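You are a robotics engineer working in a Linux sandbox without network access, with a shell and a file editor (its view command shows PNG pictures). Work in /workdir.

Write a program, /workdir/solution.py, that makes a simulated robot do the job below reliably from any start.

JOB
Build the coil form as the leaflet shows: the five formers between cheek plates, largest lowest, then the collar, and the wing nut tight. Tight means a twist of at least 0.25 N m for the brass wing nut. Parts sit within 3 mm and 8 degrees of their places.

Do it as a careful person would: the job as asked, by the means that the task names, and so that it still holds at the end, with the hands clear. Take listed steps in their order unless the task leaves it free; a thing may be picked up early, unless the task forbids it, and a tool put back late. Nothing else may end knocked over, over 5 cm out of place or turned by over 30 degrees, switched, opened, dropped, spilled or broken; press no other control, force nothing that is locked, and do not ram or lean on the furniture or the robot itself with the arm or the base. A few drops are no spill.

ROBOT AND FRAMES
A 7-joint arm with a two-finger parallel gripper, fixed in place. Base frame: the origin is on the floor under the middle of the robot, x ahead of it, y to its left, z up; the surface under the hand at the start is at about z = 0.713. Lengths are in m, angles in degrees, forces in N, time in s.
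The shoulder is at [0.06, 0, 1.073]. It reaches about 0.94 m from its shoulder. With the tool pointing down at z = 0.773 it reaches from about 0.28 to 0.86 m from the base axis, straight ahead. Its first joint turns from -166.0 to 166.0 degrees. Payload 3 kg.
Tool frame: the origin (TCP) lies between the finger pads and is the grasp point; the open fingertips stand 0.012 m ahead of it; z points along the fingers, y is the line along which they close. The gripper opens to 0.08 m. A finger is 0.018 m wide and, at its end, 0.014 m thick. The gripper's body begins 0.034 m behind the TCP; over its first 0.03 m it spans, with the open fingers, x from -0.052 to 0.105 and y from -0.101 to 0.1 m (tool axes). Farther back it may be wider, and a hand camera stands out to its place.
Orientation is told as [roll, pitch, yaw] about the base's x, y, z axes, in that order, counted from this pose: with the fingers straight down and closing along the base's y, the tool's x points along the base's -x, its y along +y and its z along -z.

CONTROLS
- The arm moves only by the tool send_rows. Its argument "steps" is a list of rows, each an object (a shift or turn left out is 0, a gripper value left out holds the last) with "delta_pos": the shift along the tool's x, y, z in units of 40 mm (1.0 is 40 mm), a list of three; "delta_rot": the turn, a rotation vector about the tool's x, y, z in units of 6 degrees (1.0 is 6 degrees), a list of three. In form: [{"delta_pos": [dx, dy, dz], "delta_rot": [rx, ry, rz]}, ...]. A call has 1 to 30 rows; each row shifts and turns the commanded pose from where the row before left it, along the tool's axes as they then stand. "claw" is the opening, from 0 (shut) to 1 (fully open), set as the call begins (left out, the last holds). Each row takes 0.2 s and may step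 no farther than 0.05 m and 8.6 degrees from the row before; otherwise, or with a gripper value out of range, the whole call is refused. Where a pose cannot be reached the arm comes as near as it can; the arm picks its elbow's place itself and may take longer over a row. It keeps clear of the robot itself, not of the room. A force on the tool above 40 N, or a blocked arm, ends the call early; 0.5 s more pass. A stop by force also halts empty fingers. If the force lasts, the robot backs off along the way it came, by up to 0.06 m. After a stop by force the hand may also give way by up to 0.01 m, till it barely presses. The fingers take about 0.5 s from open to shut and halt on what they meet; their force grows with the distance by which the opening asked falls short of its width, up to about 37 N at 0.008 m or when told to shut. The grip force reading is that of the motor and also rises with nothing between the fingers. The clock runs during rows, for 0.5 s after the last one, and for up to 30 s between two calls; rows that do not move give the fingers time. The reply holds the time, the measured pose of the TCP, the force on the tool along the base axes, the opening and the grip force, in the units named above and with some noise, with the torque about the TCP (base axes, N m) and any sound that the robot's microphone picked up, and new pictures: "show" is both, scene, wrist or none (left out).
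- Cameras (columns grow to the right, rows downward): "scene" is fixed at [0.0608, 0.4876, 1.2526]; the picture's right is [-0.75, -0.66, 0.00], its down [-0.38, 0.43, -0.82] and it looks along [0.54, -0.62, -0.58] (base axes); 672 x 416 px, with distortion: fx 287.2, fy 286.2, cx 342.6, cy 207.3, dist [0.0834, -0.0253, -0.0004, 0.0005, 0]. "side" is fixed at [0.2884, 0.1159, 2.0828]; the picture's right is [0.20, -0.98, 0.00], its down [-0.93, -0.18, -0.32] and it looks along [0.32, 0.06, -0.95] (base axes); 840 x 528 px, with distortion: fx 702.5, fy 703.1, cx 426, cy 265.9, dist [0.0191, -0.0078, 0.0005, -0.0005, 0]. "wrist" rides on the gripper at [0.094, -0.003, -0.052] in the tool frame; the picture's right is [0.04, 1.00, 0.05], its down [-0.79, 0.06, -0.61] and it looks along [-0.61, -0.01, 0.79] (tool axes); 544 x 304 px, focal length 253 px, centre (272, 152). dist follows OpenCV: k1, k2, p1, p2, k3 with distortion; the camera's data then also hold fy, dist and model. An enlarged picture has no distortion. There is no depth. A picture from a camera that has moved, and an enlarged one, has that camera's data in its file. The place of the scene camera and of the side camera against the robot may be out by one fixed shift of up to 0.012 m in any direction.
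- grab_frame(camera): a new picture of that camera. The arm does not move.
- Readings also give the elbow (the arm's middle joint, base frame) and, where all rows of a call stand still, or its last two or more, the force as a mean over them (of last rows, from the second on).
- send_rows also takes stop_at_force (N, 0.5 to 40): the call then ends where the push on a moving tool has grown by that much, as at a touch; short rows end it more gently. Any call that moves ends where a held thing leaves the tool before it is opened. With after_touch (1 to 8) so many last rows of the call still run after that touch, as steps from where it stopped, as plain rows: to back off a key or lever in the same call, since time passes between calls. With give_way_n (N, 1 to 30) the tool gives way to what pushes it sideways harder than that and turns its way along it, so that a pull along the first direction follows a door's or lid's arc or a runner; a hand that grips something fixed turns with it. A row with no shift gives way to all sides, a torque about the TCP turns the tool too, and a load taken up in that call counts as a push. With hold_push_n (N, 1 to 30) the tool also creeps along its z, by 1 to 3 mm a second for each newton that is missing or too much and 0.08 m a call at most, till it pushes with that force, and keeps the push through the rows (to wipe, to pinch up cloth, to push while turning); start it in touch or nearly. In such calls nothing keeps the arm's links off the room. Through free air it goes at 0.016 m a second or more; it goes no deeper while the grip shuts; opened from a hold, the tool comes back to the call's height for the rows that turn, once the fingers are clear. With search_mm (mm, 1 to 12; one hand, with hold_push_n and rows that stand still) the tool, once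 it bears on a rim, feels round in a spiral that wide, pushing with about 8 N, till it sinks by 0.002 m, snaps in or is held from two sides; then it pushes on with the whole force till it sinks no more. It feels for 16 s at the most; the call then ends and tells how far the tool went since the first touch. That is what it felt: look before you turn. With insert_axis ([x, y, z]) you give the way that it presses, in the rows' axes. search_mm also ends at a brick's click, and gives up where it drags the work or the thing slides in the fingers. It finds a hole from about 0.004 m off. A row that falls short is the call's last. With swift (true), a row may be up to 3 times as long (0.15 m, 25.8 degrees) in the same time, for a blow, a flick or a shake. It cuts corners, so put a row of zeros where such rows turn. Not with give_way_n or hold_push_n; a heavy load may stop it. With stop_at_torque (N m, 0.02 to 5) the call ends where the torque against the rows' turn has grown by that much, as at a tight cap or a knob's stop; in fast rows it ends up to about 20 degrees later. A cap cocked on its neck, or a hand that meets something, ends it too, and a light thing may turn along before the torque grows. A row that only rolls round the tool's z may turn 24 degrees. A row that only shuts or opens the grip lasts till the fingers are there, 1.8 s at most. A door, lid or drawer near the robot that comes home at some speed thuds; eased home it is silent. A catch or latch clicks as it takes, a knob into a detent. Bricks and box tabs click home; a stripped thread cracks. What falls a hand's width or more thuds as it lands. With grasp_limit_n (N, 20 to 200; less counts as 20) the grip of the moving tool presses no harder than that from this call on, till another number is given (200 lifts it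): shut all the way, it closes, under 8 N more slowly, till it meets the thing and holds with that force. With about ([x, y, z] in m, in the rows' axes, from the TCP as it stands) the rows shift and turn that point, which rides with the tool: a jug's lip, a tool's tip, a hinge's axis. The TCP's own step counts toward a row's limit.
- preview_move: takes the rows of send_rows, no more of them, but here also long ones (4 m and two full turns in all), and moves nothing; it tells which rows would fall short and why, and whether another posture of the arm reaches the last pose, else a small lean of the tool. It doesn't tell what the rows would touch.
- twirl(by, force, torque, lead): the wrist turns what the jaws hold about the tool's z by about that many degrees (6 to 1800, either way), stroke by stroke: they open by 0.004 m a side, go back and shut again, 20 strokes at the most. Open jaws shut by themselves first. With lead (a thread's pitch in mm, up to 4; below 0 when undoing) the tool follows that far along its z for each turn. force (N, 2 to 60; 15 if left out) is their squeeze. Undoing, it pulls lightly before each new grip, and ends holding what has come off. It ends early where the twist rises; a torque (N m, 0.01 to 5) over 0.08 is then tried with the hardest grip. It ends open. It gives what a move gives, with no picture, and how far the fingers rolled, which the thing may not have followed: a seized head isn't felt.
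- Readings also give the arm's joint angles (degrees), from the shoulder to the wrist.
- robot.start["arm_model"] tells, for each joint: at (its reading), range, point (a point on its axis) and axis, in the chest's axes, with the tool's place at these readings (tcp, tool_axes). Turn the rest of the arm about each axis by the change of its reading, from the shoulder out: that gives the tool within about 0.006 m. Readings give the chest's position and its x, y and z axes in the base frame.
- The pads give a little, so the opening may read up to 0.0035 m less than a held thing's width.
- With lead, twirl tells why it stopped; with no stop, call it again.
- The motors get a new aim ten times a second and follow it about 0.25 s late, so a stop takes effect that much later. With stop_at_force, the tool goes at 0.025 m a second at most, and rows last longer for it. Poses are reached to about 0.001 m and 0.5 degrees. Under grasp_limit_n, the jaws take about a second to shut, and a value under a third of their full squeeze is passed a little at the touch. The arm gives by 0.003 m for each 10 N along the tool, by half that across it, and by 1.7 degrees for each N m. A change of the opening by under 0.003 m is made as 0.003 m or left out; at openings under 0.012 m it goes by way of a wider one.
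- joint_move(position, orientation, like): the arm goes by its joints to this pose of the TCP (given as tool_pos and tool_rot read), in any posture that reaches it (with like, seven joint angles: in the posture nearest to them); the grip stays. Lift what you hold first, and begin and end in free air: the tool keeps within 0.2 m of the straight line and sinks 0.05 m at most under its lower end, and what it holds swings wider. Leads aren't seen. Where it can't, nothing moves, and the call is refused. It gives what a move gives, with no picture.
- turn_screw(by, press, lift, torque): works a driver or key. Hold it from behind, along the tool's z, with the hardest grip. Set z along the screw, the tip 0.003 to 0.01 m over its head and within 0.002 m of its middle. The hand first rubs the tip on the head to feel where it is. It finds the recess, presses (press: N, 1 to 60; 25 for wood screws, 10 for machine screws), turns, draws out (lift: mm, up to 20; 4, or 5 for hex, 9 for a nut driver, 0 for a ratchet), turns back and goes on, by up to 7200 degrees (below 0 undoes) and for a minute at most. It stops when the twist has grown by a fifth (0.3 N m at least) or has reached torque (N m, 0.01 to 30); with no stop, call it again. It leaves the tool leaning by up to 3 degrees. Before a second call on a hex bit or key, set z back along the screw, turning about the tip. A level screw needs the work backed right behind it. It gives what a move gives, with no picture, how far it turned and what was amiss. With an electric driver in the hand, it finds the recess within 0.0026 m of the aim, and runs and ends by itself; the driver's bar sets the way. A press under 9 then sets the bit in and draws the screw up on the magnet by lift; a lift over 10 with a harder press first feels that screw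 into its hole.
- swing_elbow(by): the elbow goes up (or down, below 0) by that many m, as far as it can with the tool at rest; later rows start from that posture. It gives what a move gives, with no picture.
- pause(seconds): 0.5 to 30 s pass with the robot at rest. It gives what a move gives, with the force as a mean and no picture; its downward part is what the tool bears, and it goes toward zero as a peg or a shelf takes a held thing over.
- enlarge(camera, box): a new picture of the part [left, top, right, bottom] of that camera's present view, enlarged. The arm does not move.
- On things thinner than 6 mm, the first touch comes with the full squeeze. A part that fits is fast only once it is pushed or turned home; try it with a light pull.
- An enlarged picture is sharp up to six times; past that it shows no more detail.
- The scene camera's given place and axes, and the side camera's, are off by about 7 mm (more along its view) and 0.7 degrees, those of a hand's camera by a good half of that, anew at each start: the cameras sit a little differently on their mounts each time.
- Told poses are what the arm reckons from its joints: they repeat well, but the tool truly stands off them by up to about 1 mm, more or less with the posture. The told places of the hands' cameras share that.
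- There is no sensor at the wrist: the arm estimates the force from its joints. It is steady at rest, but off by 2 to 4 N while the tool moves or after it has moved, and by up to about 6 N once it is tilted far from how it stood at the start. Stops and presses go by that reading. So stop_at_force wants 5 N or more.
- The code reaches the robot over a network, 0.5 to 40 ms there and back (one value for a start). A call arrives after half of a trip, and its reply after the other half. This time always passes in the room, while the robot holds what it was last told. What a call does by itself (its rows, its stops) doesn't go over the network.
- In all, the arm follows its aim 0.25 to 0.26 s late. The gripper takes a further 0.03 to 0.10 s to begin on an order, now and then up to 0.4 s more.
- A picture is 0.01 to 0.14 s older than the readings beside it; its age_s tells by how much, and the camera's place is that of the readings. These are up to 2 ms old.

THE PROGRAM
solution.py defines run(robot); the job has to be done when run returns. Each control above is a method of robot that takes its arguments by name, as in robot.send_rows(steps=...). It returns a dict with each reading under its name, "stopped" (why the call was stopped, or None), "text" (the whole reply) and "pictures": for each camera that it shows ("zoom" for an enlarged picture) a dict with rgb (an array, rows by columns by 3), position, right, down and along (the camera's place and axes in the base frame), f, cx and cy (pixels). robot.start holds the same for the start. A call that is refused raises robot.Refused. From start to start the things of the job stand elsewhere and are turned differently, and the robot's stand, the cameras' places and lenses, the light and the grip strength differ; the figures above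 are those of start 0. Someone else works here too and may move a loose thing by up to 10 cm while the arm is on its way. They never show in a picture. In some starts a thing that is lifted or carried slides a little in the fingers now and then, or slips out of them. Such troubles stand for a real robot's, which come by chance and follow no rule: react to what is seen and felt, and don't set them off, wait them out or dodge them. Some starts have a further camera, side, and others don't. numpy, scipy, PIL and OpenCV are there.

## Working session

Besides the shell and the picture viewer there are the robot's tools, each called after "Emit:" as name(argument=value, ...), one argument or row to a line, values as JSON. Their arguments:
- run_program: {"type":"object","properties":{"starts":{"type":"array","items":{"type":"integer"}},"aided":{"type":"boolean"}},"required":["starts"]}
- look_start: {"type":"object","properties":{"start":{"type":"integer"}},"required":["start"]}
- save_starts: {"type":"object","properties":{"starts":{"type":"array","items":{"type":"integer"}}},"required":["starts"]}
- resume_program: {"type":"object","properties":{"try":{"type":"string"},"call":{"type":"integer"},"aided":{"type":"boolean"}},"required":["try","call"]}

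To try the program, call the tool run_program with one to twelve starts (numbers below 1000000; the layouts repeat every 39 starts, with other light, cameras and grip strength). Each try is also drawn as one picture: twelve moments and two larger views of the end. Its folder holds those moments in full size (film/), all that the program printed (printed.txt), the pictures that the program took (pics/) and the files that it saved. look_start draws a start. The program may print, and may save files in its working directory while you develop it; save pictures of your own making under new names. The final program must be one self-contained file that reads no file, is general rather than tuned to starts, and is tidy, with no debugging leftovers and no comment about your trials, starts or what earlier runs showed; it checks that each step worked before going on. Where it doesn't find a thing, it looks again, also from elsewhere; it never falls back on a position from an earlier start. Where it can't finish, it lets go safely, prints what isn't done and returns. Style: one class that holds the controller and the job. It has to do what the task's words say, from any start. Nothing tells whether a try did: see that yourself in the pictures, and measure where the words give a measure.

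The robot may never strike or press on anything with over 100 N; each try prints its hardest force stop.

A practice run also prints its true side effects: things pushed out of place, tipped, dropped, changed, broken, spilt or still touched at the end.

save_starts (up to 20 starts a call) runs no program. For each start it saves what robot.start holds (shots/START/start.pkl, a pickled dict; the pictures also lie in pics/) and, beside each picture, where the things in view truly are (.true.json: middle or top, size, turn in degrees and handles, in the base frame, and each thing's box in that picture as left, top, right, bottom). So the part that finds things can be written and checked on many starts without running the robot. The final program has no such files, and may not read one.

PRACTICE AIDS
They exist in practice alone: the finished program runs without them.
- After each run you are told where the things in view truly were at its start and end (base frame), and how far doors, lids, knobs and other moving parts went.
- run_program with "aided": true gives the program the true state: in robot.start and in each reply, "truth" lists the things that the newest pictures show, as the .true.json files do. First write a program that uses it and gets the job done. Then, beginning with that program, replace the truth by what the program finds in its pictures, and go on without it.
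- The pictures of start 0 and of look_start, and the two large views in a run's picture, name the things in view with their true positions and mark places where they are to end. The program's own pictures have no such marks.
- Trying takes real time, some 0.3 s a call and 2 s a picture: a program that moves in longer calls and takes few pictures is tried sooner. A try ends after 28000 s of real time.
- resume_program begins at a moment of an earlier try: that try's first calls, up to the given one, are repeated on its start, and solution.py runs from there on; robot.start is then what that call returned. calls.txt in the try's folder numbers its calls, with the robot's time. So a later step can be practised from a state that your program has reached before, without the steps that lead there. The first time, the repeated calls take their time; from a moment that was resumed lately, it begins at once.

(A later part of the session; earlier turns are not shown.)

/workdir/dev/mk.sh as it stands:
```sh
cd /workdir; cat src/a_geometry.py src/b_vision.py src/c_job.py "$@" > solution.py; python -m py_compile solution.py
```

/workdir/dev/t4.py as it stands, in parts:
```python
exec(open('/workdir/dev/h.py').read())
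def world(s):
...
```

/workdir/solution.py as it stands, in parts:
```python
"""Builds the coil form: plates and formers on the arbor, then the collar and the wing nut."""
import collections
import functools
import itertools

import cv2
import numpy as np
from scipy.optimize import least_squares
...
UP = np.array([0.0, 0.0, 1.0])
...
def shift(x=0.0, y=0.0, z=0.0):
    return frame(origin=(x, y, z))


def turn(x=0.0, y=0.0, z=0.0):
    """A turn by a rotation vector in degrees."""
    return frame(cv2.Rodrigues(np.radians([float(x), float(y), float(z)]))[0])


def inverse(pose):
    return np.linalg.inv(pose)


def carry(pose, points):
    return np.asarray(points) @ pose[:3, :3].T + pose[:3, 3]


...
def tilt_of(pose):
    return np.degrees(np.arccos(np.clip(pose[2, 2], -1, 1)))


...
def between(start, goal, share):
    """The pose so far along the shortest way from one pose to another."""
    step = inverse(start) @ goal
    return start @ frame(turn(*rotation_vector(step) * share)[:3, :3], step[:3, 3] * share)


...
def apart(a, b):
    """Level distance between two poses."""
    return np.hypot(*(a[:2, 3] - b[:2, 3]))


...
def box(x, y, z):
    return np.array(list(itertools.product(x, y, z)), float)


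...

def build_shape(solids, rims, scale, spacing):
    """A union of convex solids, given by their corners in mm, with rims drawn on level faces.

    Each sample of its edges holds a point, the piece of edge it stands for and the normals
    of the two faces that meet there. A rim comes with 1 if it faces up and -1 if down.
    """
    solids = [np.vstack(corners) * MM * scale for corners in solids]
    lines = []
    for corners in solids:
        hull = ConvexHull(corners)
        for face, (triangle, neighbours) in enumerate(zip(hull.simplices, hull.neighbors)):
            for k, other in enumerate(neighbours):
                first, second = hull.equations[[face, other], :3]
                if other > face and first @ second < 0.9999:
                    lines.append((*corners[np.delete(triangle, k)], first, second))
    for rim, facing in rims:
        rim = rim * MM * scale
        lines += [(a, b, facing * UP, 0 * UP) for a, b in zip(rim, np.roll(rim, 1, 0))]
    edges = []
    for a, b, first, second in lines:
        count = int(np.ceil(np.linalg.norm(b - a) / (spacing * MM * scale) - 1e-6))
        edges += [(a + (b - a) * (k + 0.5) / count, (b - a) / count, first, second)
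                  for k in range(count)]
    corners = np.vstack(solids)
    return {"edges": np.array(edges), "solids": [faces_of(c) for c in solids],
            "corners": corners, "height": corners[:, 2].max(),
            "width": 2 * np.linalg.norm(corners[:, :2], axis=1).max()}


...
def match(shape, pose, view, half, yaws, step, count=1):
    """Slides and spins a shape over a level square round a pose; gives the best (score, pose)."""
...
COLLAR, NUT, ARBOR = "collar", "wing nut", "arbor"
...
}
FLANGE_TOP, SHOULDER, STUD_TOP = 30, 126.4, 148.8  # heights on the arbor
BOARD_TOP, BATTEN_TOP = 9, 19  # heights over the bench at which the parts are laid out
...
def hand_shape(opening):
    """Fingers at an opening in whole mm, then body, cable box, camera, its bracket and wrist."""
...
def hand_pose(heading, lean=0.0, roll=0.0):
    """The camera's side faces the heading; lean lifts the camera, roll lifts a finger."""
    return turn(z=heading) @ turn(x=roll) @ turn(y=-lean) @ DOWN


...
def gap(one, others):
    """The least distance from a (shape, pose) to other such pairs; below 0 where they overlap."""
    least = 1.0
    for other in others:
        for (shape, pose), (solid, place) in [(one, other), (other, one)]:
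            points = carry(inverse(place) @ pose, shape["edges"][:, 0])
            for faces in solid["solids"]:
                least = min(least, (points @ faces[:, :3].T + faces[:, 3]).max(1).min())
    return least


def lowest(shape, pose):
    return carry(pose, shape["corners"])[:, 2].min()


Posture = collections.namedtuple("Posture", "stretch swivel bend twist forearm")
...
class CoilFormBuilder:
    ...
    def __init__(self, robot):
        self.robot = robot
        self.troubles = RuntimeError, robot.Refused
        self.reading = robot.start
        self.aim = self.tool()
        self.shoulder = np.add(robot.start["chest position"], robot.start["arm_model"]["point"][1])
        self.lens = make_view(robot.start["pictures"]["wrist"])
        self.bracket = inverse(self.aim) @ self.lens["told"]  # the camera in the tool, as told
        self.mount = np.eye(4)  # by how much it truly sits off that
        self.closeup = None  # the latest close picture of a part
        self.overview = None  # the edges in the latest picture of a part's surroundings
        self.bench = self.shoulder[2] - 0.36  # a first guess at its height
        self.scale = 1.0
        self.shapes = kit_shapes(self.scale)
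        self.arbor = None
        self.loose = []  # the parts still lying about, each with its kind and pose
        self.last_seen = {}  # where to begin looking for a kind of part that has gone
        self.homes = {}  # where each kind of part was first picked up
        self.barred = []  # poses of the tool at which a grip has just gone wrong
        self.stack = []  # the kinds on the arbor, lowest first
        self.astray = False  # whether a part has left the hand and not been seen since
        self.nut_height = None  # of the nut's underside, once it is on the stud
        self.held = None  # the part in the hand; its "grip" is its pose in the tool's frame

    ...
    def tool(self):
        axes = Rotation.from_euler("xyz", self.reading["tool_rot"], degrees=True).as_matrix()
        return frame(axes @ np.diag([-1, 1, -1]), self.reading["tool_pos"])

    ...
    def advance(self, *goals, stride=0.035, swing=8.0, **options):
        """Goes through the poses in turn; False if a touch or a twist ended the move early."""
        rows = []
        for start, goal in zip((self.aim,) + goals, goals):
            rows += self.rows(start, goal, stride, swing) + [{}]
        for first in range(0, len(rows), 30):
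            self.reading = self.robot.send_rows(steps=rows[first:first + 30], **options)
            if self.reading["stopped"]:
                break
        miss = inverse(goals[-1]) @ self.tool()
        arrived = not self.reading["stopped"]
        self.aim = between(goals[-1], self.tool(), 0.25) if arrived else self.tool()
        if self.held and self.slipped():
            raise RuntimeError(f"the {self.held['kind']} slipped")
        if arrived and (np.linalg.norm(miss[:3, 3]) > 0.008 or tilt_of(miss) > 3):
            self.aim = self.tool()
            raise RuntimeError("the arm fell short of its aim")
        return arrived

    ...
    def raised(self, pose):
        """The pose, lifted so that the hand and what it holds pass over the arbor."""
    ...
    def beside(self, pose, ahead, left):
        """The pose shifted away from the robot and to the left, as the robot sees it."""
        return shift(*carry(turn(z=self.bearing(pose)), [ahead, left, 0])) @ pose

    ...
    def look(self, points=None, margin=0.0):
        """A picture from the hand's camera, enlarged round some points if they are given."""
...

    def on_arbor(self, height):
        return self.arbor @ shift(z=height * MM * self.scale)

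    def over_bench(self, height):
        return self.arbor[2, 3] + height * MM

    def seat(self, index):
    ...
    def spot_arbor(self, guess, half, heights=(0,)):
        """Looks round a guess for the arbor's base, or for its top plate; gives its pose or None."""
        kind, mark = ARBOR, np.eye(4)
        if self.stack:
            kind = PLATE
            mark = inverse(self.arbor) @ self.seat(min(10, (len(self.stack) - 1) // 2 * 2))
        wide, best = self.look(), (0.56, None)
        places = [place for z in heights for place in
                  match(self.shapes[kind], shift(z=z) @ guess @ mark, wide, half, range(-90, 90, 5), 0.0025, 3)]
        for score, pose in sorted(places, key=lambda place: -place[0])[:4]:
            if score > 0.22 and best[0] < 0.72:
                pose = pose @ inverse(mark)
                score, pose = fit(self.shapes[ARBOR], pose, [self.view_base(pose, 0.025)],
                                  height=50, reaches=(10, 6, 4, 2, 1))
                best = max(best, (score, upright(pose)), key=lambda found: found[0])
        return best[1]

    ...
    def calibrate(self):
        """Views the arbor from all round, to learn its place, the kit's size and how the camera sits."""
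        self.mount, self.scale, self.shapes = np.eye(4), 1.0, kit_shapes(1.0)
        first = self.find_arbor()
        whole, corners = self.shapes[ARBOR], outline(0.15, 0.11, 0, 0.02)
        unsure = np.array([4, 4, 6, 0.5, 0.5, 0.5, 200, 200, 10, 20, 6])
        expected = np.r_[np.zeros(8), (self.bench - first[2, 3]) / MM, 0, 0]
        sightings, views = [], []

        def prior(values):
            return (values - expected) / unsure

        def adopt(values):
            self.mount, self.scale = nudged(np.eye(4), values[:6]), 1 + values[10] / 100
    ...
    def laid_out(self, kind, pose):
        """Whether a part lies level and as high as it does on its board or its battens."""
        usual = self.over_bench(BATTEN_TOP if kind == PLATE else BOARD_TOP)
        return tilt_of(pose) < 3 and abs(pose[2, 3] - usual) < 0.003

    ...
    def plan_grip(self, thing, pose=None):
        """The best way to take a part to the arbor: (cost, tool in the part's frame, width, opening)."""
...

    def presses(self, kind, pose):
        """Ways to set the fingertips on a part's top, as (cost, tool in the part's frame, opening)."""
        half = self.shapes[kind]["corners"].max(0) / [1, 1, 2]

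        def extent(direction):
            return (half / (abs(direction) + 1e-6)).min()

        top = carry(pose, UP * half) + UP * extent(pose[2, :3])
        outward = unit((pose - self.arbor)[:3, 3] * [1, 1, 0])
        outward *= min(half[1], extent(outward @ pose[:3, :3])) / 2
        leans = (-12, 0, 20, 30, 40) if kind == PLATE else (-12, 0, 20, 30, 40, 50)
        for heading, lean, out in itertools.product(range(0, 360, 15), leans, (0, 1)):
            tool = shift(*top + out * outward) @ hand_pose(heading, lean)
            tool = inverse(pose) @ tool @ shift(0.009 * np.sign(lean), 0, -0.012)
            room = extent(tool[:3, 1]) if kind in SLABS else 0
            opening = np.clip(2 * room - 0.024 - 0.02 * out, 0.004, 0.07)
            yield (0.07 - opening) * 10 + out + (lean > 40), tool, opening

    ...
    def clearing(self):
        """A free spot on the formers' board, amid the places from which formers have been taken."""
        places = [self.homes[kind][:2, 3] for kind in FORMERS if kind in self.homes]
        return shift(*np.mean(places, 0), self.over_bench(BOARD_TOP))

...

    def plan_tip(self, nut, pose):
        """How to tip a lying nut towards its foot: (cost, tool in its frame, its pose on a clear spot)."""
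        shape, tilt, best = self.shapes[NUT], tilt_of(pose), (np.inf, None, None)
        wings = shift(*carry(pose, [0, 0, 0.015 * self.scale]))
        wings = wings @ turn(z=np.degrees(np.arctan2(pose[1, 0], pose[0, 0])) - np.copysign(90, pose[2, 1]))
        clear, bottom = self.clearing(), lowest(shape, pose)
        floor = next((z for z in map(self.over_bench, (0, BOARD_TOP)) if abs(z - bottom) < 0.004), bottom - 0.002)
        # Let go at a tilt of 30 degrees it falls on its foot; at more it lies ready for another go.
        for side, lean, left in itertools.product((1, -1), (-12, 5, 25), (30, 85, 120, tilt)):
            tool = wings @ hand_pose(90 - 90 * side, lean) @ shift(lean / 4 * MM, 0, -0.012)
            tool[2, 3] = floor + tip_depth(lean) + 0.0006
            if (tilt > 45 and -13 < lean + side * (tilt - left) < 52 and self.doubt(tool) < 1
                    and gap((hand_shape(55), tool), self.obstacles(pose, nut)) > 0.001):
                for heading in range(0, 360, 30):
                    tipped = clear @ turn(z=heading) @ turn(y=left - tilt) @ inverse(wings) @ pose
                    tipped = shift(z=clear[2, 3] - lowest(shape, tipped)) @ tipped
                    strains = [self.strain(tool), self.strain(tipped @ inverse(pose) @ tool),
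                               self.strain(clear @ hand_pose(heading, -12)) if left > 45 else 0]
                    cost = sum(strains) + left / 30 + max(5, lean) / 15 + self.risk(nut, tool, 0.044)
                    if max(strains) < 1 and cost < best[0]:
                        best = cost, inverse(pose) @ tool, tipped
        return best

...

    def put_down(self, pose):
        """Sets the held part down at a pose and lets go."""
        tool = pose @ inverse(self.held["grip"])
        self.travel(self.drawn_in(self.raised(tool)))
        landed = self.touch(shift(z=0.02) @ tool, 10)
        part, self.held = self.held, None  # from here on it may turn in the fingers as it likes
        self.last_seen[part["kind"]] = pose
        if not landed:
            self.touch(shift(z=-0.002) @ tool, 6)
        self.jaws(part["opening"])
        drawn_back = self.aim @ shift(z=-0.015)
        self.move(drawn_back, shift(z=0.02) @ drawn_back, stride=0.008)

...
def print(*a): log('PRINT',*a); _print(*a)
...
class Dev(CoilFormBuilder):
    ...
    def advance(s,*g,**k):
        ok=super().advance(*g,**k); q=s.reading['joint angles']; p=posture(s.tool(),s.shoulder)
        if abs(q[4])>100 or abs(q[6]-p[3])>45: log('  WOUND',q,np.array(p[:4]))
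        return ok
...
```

Emit:
resume_program(
  try="055_start463",
  call=501,
  aided=true,
)

```text
start 463: the program ran to its end; ended at 809 s after 63 calls; force stops 0; side effects: none; picture: runs/056_start463/film.png
truly, at the start (base frame, m): former arbor middle [0.798, 0.004, 0.788], turned -98.0 degrees; brown cheek plate middle [0.648, 0.409, 0.734], turned 85.0 degrees; red coil former middle [0.668, -0.198, 0.728], turned -123.0 degrees; brown cheek plate middle [0.654, 0.32, 0.734], turned -71.0 degrees; yellow coil former middle [0.799, -0.264, 0.728], turned -16.0 degrees; brown cheek plate middle [0.651, 0.221, 0.734], turned 81.0 degrees; green coil former middle [0.822, -0.151, 0.728], turned 66.0 degrees; brown cheek plate middle [0.781, 0.412, 0.734], turned 110.0 degrees; blue coil former middle [0.704, -0.288, 0.728], turned 87.0 degrees; brown cheek plate middle [0.784, 0.317, 0.734], turned 90.0 degrees; white coil former middle [0.719, -0.128, 0.728], turned -29.0 degrees; brown cheek plate middle [0.777, 0.226, 0.734], turned -103.0 degrees; clamp collar middle [0.623, -0.13, 0.727], turned -176.0 degrees; brass wing nut middle [0.6, -0.267, 0.73], turned -58.0 degrees; former board middle [0.732, -0.204, 0.717], turned -90.0 degrees
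truly, at the end (base frame, m): former arbor middle [0.798, 0.004, 0.788], turned -98.0 degrees; brown cheek plate middle [0.797, 0.004, 0.746], turned 82.0 degrees; red coil former middle [0.798, 0.004, 0.755], turned 82.0 degrees; brown cheek plate middle [0.797, 0.004, 0.784], turned 80.0 degrees; yellow coil former middle [0.797, 0.004, 0.774], turned 83.0 degrees; brown cheek plate middle [0.797, 0.004, 0.803], turned -100.0 degrees; green coil former middle [0.798, 0.004, 0.793], turned 82.0 degrees; brown cheek plate middle [0.797, 0.004, 0.841], turned 82.0 degrees; blue coil former middle [0.797, 0.004, 0.812], turned -98.0 degrees; brown cheek plate middle [0.797, 0.004, 0.765], turned 83.0 degrees; white coil former middle [0.798, 0.004, 0.832], turned 82.0 degrees; brown cheek plate middle [0.797, 0.004, 0.822], turned -98.0 degrees; clamp collar middle [0.797, 0.004, 0.849], turned -33.0 degrees; brass wing nut middle [0.798, 0.004, 0.871], turned 107.0 degrees; former board middle [0.732, -0.204, 0.717], turned -91.0 degrees; coil form leaflet middle [1.057, -0.042, 0.841], turned -96.0 degrees
```

Emit:
resume_program(
  try="055_start442",
  call=488,
  aided=true,
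)

```text
start 442: the program ran to its end; ended at 749 s after 63 calls; force stops 0; side effects: none; picture: runs/057_start442/film.png
truly, at the start (base frame, m): former arbor middle [0.507, 0.522, 0.779], turned -57.0 degrees; brown cheek plate middle [0.219, 0.736, 0.728], turned 107.0 degrees; red coil former middle [0.655, 0.33, 0.722], turned 44.0 degrees; brown cheek plate middle [0.259, 0.664, 0.728], turned -57.0 degrees; yellow coil former middle [0.771, 0.357, 0.722], turned 3.0 degrees; brown cheek plate middle [0.294, 0.591, 0.728], turned -68.0 degrees; green coil former middle [0.631, 0.444, 0.722], turned -127.0 degrees; brown cheek plate middle [0.322, 0.798, 0.728], turned 109.0 degrees; blue coil former middle [0.718, 0.25, 0.722], turned 150.0 degrees; brown cheek plate middle [0.361, 0.727, 0.728], turned 127.0 degrees; white coil former middle [0.56, 0.353, 0.722], turned 18.0 degrees; brown cheek plate middle [0.402, 0.651, 0.728], turned 127.0 degrees; clamp collar middle [0.539, 0.301, 0.721], turned 73.0 degrees; brass wing nut middle [0.631, 0.241, 0.724], turned 178.0 degrees
truly, at the end (base frame, m): former arbor middle [0.507, 0.522, 0.779], turned -57.0 degrees; brown cheek plate middle [0.507, 0.523, 0.757], turned -57.0 degrees; red coil former middle [0.507, 0.523, 0.748], turned 123.0 degrees; brown cheek plate middle [0.508, 0.522, 0.793], turned -57.0 degrees; yellow coil former middle [0.507, 0.523, 0.766], turned 123.0 degrees; brown cheek plate middle [0.507, 0.522, 0.811], turned -57.0 degrees; green coil former middle [0.508, 0.522, 0.784], turned -57.0 degrees; brown cheek plate middle [0.507, 0.522, 0.83], turned 122.0 degrees; blue coil former middle [0.507, 0.522, 0.802], turned 123.0 degrees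; brown cheek plate middle [0.508, 0.523, 0.738], turned -57.0 degrees; white coil former middle [0.507, 0.522, 0.82], turned 123.0 degrees; brown cheek plate middle [0.508, 0.522, 0.775], turned -57.0 degrees; clamp collar middle [0.507, 0.522, 0.837], turned 170.0 degrees; brass wing nut middle [0.507, 0.522, 0.859], turned -46.0 degrees; former board middle [0.665, 0.347, 0.711], turned -32.0 degrees; cheek board middle [0.31, 0.692, 0.716], turned -61.0 degrees
Trying again: the fingers did not close on the wing nut.
```

```bash
cd /workdir && sh dev/mk.sh && awk 'length>105{print FILENAME": "FNR": "length": "$0}' src/*.py | sed 's/src.//; s/  */ /g'; python -m pyflakes solution.py 2>&1 | head; grep -n "open(\|pickle\|truth\|import\|print(" solution.py
python - <<'E'
import ast,re
s=open('/workdir/solution.py').read(); t=ast.parse(s)
names=[n.name for n in ast.walk(t) if isinstance(n,ast.FunctionDef)]+[x.id for n in t.body if isinstance(n,ast.Assign) for tt in n.targets for x in ast.walk(tt) if isinstance(x,ast.Name)]
print('unused:',[n for n in names if len(re.findall(r'\b'+n+r'\b',s))<2])
E
```

```text
b_vision.py: 39: 107: return ((hue - hue_from) % 360 <= hue_to - hue_from) & (saturation >= palest) & (saturation <= richest)
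b_vision.py: 244: 117: core = shoulder + wrist[best] + box((0, -0.08, -0.16), (-0.06, 0, 0.06), (0,)) @ [forearm[best], hinge[best], UP]
c_job.py: 64: 110: room = min(np.hypot(np.maximum(np.hypot(x, y) - 0.055, 0), np.maximum(z, 0)).min(), z.min() + 0.1)
c_job.py: 85: 106: pose = frame((spun(start, spin * share) @ turn(*rest * share))[:3, :3], point + self.shoulder)
c_job.py: 88: 107: least = max(np.linalg.norm(ends[1] - ends[0]) / stride, (abs(spin) + np.linalg.norm(rest)) / swing)
c_job.py: 214: 110: return [(self.shapes[kind], self.seat(index)) for index, kind in enumerate(self.stack) if kind != NUT]
c_job.py: 226: 112: match(self.shapes[kind], shift(z=z) @ guess @ mark, wide, half, range(-90, 90, 5), 0.0025, 3)]
c_job.py: 252: 107: bearings = sorted(range(-60, 121, 30), key=lambda bearing: abs(bearing - here) + abs(bearing - 30))
c_job.py: 285: 113: sightings.append((told, carry(inverse(told @ self.mount) @ pose, corners * self.scale) / self.scale))
c_job.py: 377: 108: places += [(*place, close) for place in match(shape, resting, close, 0.049, yaws, 0.001, 2)]
c_job.py: 455: 106: things = [(self.shapes[thing["kind"]], thing["pose"]) for thing in self.loose if thing is not but]
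c_job.py: 457: 108: return [(shape, place) for shape, place in things if apart(place, pose) < 0.17 + shape["width"] / 2]
c_job.py: 478: 113: ways = [(abs(lean - 10) / 60, end, 0.002, lean) for end in range(0, 360, 20) for lean in (0, 10, 25)]
c_job.py: 490: 113: yield cost + extra, turn(x=-roll) @ turn(z=end) @ shift(-back, 0, height) @ hand_pose(0, lean), width
c_job.py: 497: 112: met = [(points @ faces[:, :3].T + faces[:, 3]).max(1) < 0.003 for faces in hand_shape(80)["solids"]]
c_job.py: 517: 110: return sum(np.exp(-((carry(tool, tips)[:, None] - carry(other, tips)) ** 2).sum(2) / 0.012 ** 2).sum()
c_job.py: 545: 108: ways.append((cost + strain + fall * 30 + self.risk(thing, pose @ tool, width), tool, width))
c_job.py: 598: 107: covered = gap((self.shapes[kind], shift(z=0.005) @ pose), self.obstacles(pose, thing)) < -0.001
c_job.py: 599: 116: return apart(pose, self.arbor) > 0.09, covered, self.plan_grip(thing)[0] - 2 * self.laid_out(kind, pose)
c_job.py: 659: 109: effort = abs(spin) / 60 + pull / far + 3 * self.clutter(thing, carry(goal, shape["edges"][:, 0]))
c_job.py: 663: 107: """How to slide a part to where it can be gripped: (cost, tool in its frame, opening, new pose)."""
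c_job.py: 666: 112: plan_next = self.plan_grip if tilt_of(pose) < 45 else self.plan_tip if kind == NUT else self.plan_topple
c_job.py: 703: 106: for end, lean, back in itertools.product((0, 180), range(-10, 41, 10), (0, (length - width) / 2)):
c_job.py: 720: 108: for spin, lean, roll, extra in itertools.product(range(0, 360, 30), (0, 20), (35, -35), (0, 0.015)):
c_job.py: 725: 109: room = min(gap((hand_shape(30), tool), obstacles), gap((shape, spun(spot, spin)), obstacles) / 2)
c_job.py: 739: 107: """How to tip a lying nut towards its foot: (cost, tool in its frame, its pose on a clear spot)."""
c_job.py: 742: 108: wings = wings @ turn(z=np.degrees(np.arctan2(pose[1, 0], pose[0, 0])) - np.copysign(90, pose[2, 1]))
c_job.py: 744: 114: floor = next((z for z in map(self.over_bench, (0, BOARD_TOP)) if abs(z - bottom) < 0.004), bottom - 0.002)
c_job.py: 792: 106: self.held["grip"] = inverse(self.tool()) @ (pose if kind in SLABS else self.plumb(pose, expected))
c_job.py: 852: 109: ring = [nudged(part, radius * np.array([np.cos(a), np.sin(a), 0, 0, 0, 1.5 * np.sin(2 * a)]))
c_job.py: 861: 112: if pose is None or apart(pose, seat) > 0.0025 or abs((pose - seat)[2, 3]) > 0.0035 or tilt_of(pose) > 4:
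c_job.py: 888: 106: return self.arbor @ shift(z=-LEAD * degrees / 360) @ turn(z=-degrees) @ inverse(self.arbor) @ tool
c_job.py: 920: 109: nut = min((nut, spun(nut, 180)), key=lambda pose: abs(posture(pose @ hub, self.shoulder).twist + 90))
c_job.py: 967: 116: self.advance(self.beside(self.aim, -0.03, 0), self.raised(self.beside(self.aim, -0.08, 0)), stride=0.01)
python3.13: No module named pyflakes
2:import collections
3:import functools
4:import itertools
6:import cv2
7:import numpy as np
8:from scipy.optimize import least_squares
9:from scipy.spatial import ConvexHull
10:from scipy.spatial.transform import Rotation
1464:                print(f"Trying again: {trouble}.")
1487:        print(f"Stopped, as {trouble}. Not done: {', '.join(left)}.")
1502:            print("The coil form is built and the wing nut is tight.")
1511:        print(f"The hand did not get well clear: {trouble}.")
unused: ['run', '__init__']
```

```bash
cd /workdir && rm -rf /tmp/src_pretidy && cp -r src /tmp/src_pretidy && python dev/t4.py 2>&1 | sed 's/([0-9]*s /(/g' > /tmp/t4_before.txt; cat > /tmp/e1.py <<'E'
import sys; sys.path.insert(0,'/workdir/dev'); from ed import *
rep('a','''"""Builds the coil form: plates and formers on the arbor, then the collar and the wing nut."""
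''','''"""Builds the coil form: plates and formers on the arbor, then the collar and the wing nut.

Each thing is found by fitting its shape to the edges in the hand camera's pictures. A part is
measured where it lies, again in the fingers and once more in its seat before the next is fetched.
Lengths are in m and angles in degrees, unless mm are named.
"""
''')
rep('b','''    core = shoulder + wrist[best] + box((0, -0.08, -0.16), (-0.06, 0, 0.06), (0,)) @ [forearm[best], hinge[best], UP]
    return Posture(stretch[best], *np.degrees([swivel[best], bend, twist[best, 0]]), core)''',
'''    core = box((0, -0.08, -0.16), (-0.06, 0, 0.06), (0,)) @ [forearm[best], hinge[best], UP]
    angles = np.degrees([swivel[best], bend, twist[best, 0]])
    return Posture(stretch[best], *angles, shoulder + wrist[best] + core)''')
rep('b','''148.8  # heights on the arbor''','''148.8  # heights on the arbor; its post ends at the shoulder''')
rep('c','''        self.aim = self.tool()
        self.shoulder =''','''        self.aim = self.tool()  # the commanded pose, from which the next rows go on
        self.shoulder =''')
rep('c','''        self.aim = between(goals[-1], self.tool(), 0.25) if''','''        # The commanded pose is never told, so the measured one keeps its reckoning from drifting.
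        self.aim = between(goals[-1], self.tool(), 0.25) if''')
rep('c','''        wide, best = self.look(), (0.56, None)
        places = [place for z in heights for place in
                  match(self.shapes[kind], shift(z=z) @ guess @ mark, wide, half, range(-90, 90, 5), 0.0025, 3)]''',
'''        wide, yaws, best = self.look(), range(-90, 90, 5), (0.56, None)
        places = [place for z in heights for place in
                  match(self.shapes[kind], shift(z=z) @ guess @ mark, wide, half, yaws, 0.0025, 3)]''')
rep('c','''            sightings.append((told, carry(inverse(told @ self.mount) @ pose, corners * self.scale) / self.scale))''',
'''            seen = carry(inverse(told @ self.mount) @ pose, corners * self.scale)
            sightings.append((told, seen / self.scale))''')
rep('c','''        unsure = np.array([4, 4, 6, 0.5, 0.5, 0.5, 200, 200, 10, 20, 6])''',
'''        # The unknowns: the camera's shift (mm) and turn, the arbor's shift (mm) and yaw, the size (%).
        unsure = np.array([4, 4, 6, 0.5, 0.5, 0.5, 200, 200, 10, 20, 6])''')
rep('c','''            ways = [(abs(lean - 10) / 60, end, 0.002, lean) for end in range(0, 360, 20) for lean in (0, 10, 25)]''',
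'''            ways = [(abs(lean - 10) / 60, end, 0.002, lean)
                    for end in range(0, 360, 20) for lean in (0, 10, 25)]''')
rep('c','''            yield cost + extra, turn(x=-roll) @ turn(z=end) @ shift(-back, 0, height) @ hand_pose(0, lean), width''',
'''            tool = turn(x=-roll) @ turn(z=end) @ shift(-back, 0, height) @ hand_pose(0, lean)
            yield cost + extra, tool, width''')
rep('c','''            met = [(points @ faces[:, :3].T + faces[:, 3]).max(1) < 0.003 for faces in hand_shape(80)["solids"]]''',
'''            met = [outside(faces, points) < 0.003 for faces in hand_shape(80)["solids"]]''')
rep('b','''least = min(least, (points @ faces[:, :3].T + faces[:, 3]).max(1).min())''','''least = min(least, outside(faces, points).min())''')
rep('a','''def build_shape(''','''def outside(faces, points):
    """About how far each point lies outside a convex solid; below 0 inside it."""
    return (points @ faces[:, :3].T + faces[:, 3]).max(1)


def build_shape(''')
rep('c','''            return apart(pose, self.arbor) > 0.09, covered, self.plan_grip(thing)[0] - 2 * self.laid_out(kind, pose)''',
'''            in_the_way = apart(pose, self.arbor) <= 0.09
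            return not in_the_way, covered, self.plan_grip(thing)[0] - 2 * self.laid_out(kind, pose)''')
rep('c','''        plan_next = self.plan_grip if tilt_of(pose) < 45 else self.plan_tip if kind == NUT else self.plan_topple''',
'''        plan_righting = self.plan_tip if kind == NUT else self.plan_topple
        plan_next = self.plan_grip if tilt_of(pose) < 45 else plan_righting''')
rep('c','''        clear, bottom = self.clearing(), lowest(shape, pose)
        floor = next((z for z in map(self.over_bench, (0, BOARD_TOP)) if abs(z - bottom) < 0.004), bottom - 0.002)
''','''        clear, floor = self.clearing(), self.floor_under(lowest(shape, pose))
''')
rep('c','''    def plan_tip(self''','''    def floor_under(self, bottom):
        """The height of the bench or the board, if a part whose bottom is seen so high lies on one."""
        levels = [z for z in map(self.over_bench, (0, BOARD_TOP)) if abs(z - bottom) < 0.004]
        return levels[0] if levels else bottom - 0.002

    def plan_tip(self''')
rep('c','''        if pose is None or apart(pose, seat) > 0.0025 or abs((pose - seat)[2, 3]) > 0.0035 or tilt_of(pose) > 4:''',
'''        if (pose is None or apart(pose, seat) > 0.0025 or abs((pose - seat)[2, 3]) > 0.0035
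                or tilt_of(pose) > 4):''')
rep('c','''            self.advance(self.beside(self.aim, -0.03, 0), self.raised(self.beside(self.aim, -0.08, 0)), stride=0.01)''',
'''            nearer = self.beside(self.aim, -0.03, 0)
            self.advance(nearer, self.raised(self.beside(nearer, -0.05, 0)), stride=0.01)''')
rep('c','''        places = [self.homes[kind][:2, 3] for kind in FORMERS if kind in self.homes]
        return shift(*np.mean(places, 0), self.over_bench(BOARD_TOP))''','''        places = [self.homes[kind] for kind in FORMERS if kind in self.homes] or [self.homes[PLATE]]
        return shift(*np.mean(places, 0)[:2, 3], self.over_bench(BOARD_TOP))''')
rep('c','''    def on_arbor(self, height):
''','''    def on_arbor(self, height):
        """The pose on the arbor's axis at a height given in mm at the kit's usual size."""
''')
rep('c','''    def over_bench(self, height):
''','''    def over_bench(self, height):
        """The level that lies so many mm over the bench."""
''')
rep('c','''    def presses(self, kind, pose):''','''    # ------------------------------------------------------------ parts that lie badly

    def presses(self, kind, pose):''')
rep('c','''    def put_down(self, pose):''','''    # ------------------------------------------------------------ the part in the hand

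    def put_down(self, pose):''')
E
python /tmp/e1.py && sh dev/mk.sh && awk 'length>110' solution.py | wc -l; wc -l solution.py; python dev/t4.py 2>&1 | sed 's/([0-9]*s /(/g' | diff - /tmp/t4_before.txt && echo "planner output unchanged"; grep -n "#" solution.py | grep -v -- "-----" | sed 's/.*# //' | cut -c1-120; tail -8 solution.py; md5sum solution.py
```

```text
0
1541 solution.py
planner output unchanged
length, width, radius of the corners, thickness
hue from, hue to, least and most saturation
heights on the arbor; its post ends at the shoulder
heights over the bench at which the parts are laid out
how a former or the collar can lie: height over its board and tilt
how the nut can lie, on a level or across a board's rim: tilt and roll
fingers down, the camera towards x
to view the arbor from: heading, lean, roll; place beyond, beside and over the stud
at each step
the wrist's twist at the start of a stroke on the nut
how far the nut goes down in one turn
N m; well over what is asked, since the torque reads roughly
the commanded pose, from which the next rows go on
the camera in the tool, as told
by how much it truly sits off that
the latest close picture of a part
the edges in the latest picture of a part's surroundings
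a first guess at its height
the parts still lying about, each with its kind and pose
where to begin looking for a kind of part that has gone
where each kind of part was first picked up
poses of the tool at which a grip has just gone wrong
the kinds on the arbor, lowest first
whether a part has left the hand and not been seen since
of the nut's underside, once it is on the stud
the part in the hand; its "grip" is its pose in the tool's frame
The forearm has to keep off the stack and the bench.
The leaflet stands behind the arbor, so the wrist had best not reach far beyond that.
The commanded pose is never told, so the measured one keeps its reckoning from drifting.
The unknowns: the camera's shift (mm) and turn, the arbor's shift (mm) and yaw, the size (%).
The light shifts the rounded edges of the base, so that in the end they count for less.
it is round, so that any spin fits
their height over the part's underside
At a leaning plate one finger goes as deep as its low edge, the other down to the board.
then the hand's height and lean go by what the part lies on
so that the fingertips do not scrape as they close
the fingers centre it
it had best stay on its battens
After each failure another way comes first, and ever more strongly.
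as a last resort, a long slide with no grip after it will do
Let go at a tilt of 30 degrees it falls on its foot; at more it lies ready for another go.
from here on it may turn in the fingers as it likes
One picture tells the distance of a small part poorly, and what slides, slides downward.
it has only turned, and is to be set down


def run(robot):
    builder = CoilFormBuilder(robot)
    try:
        builder.build()
    except builder.troubles as trouble:
        print(f"The hand did not get well clear: {trouble}.")
3e6d6f325653a251adf1ca843ee3ae38  solution.py
```

```bash
cd /workdir && md5sum solution.py && grep -c "wrapper\|truth" solution.py; rm -rf /tmp/src_final1 && cp -r src /tmp/src_final1; for s in 3900 8231 12756 17752 23489 30317 39055 48144 58520 70222 81926 97533; do printf "%s(layout %s, seen %s) " $s $((s%39)) $(ls -d runs/*_start$s shots/$s 2>/dev/null | wc -l); done
```

```text
3e6d6f325653a251adf1ca843ee3ae38  solution.py
0
3900(layout 0, seen 0) 8231(layout 2, seen 0) 12756(layout 3, seen 0) 17752(layout 7, seen 0) 23489(layout 11, seen 0) 30317(layout 14, seen 0) 39055(layout 16, seen 0) 48144(layout 18, seen 0) 58520(layout 20, seen 0) 70222(layout 22, seen 0) 81926(layout 26, seen 0) 97533(layout 33, seen 0) 
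```

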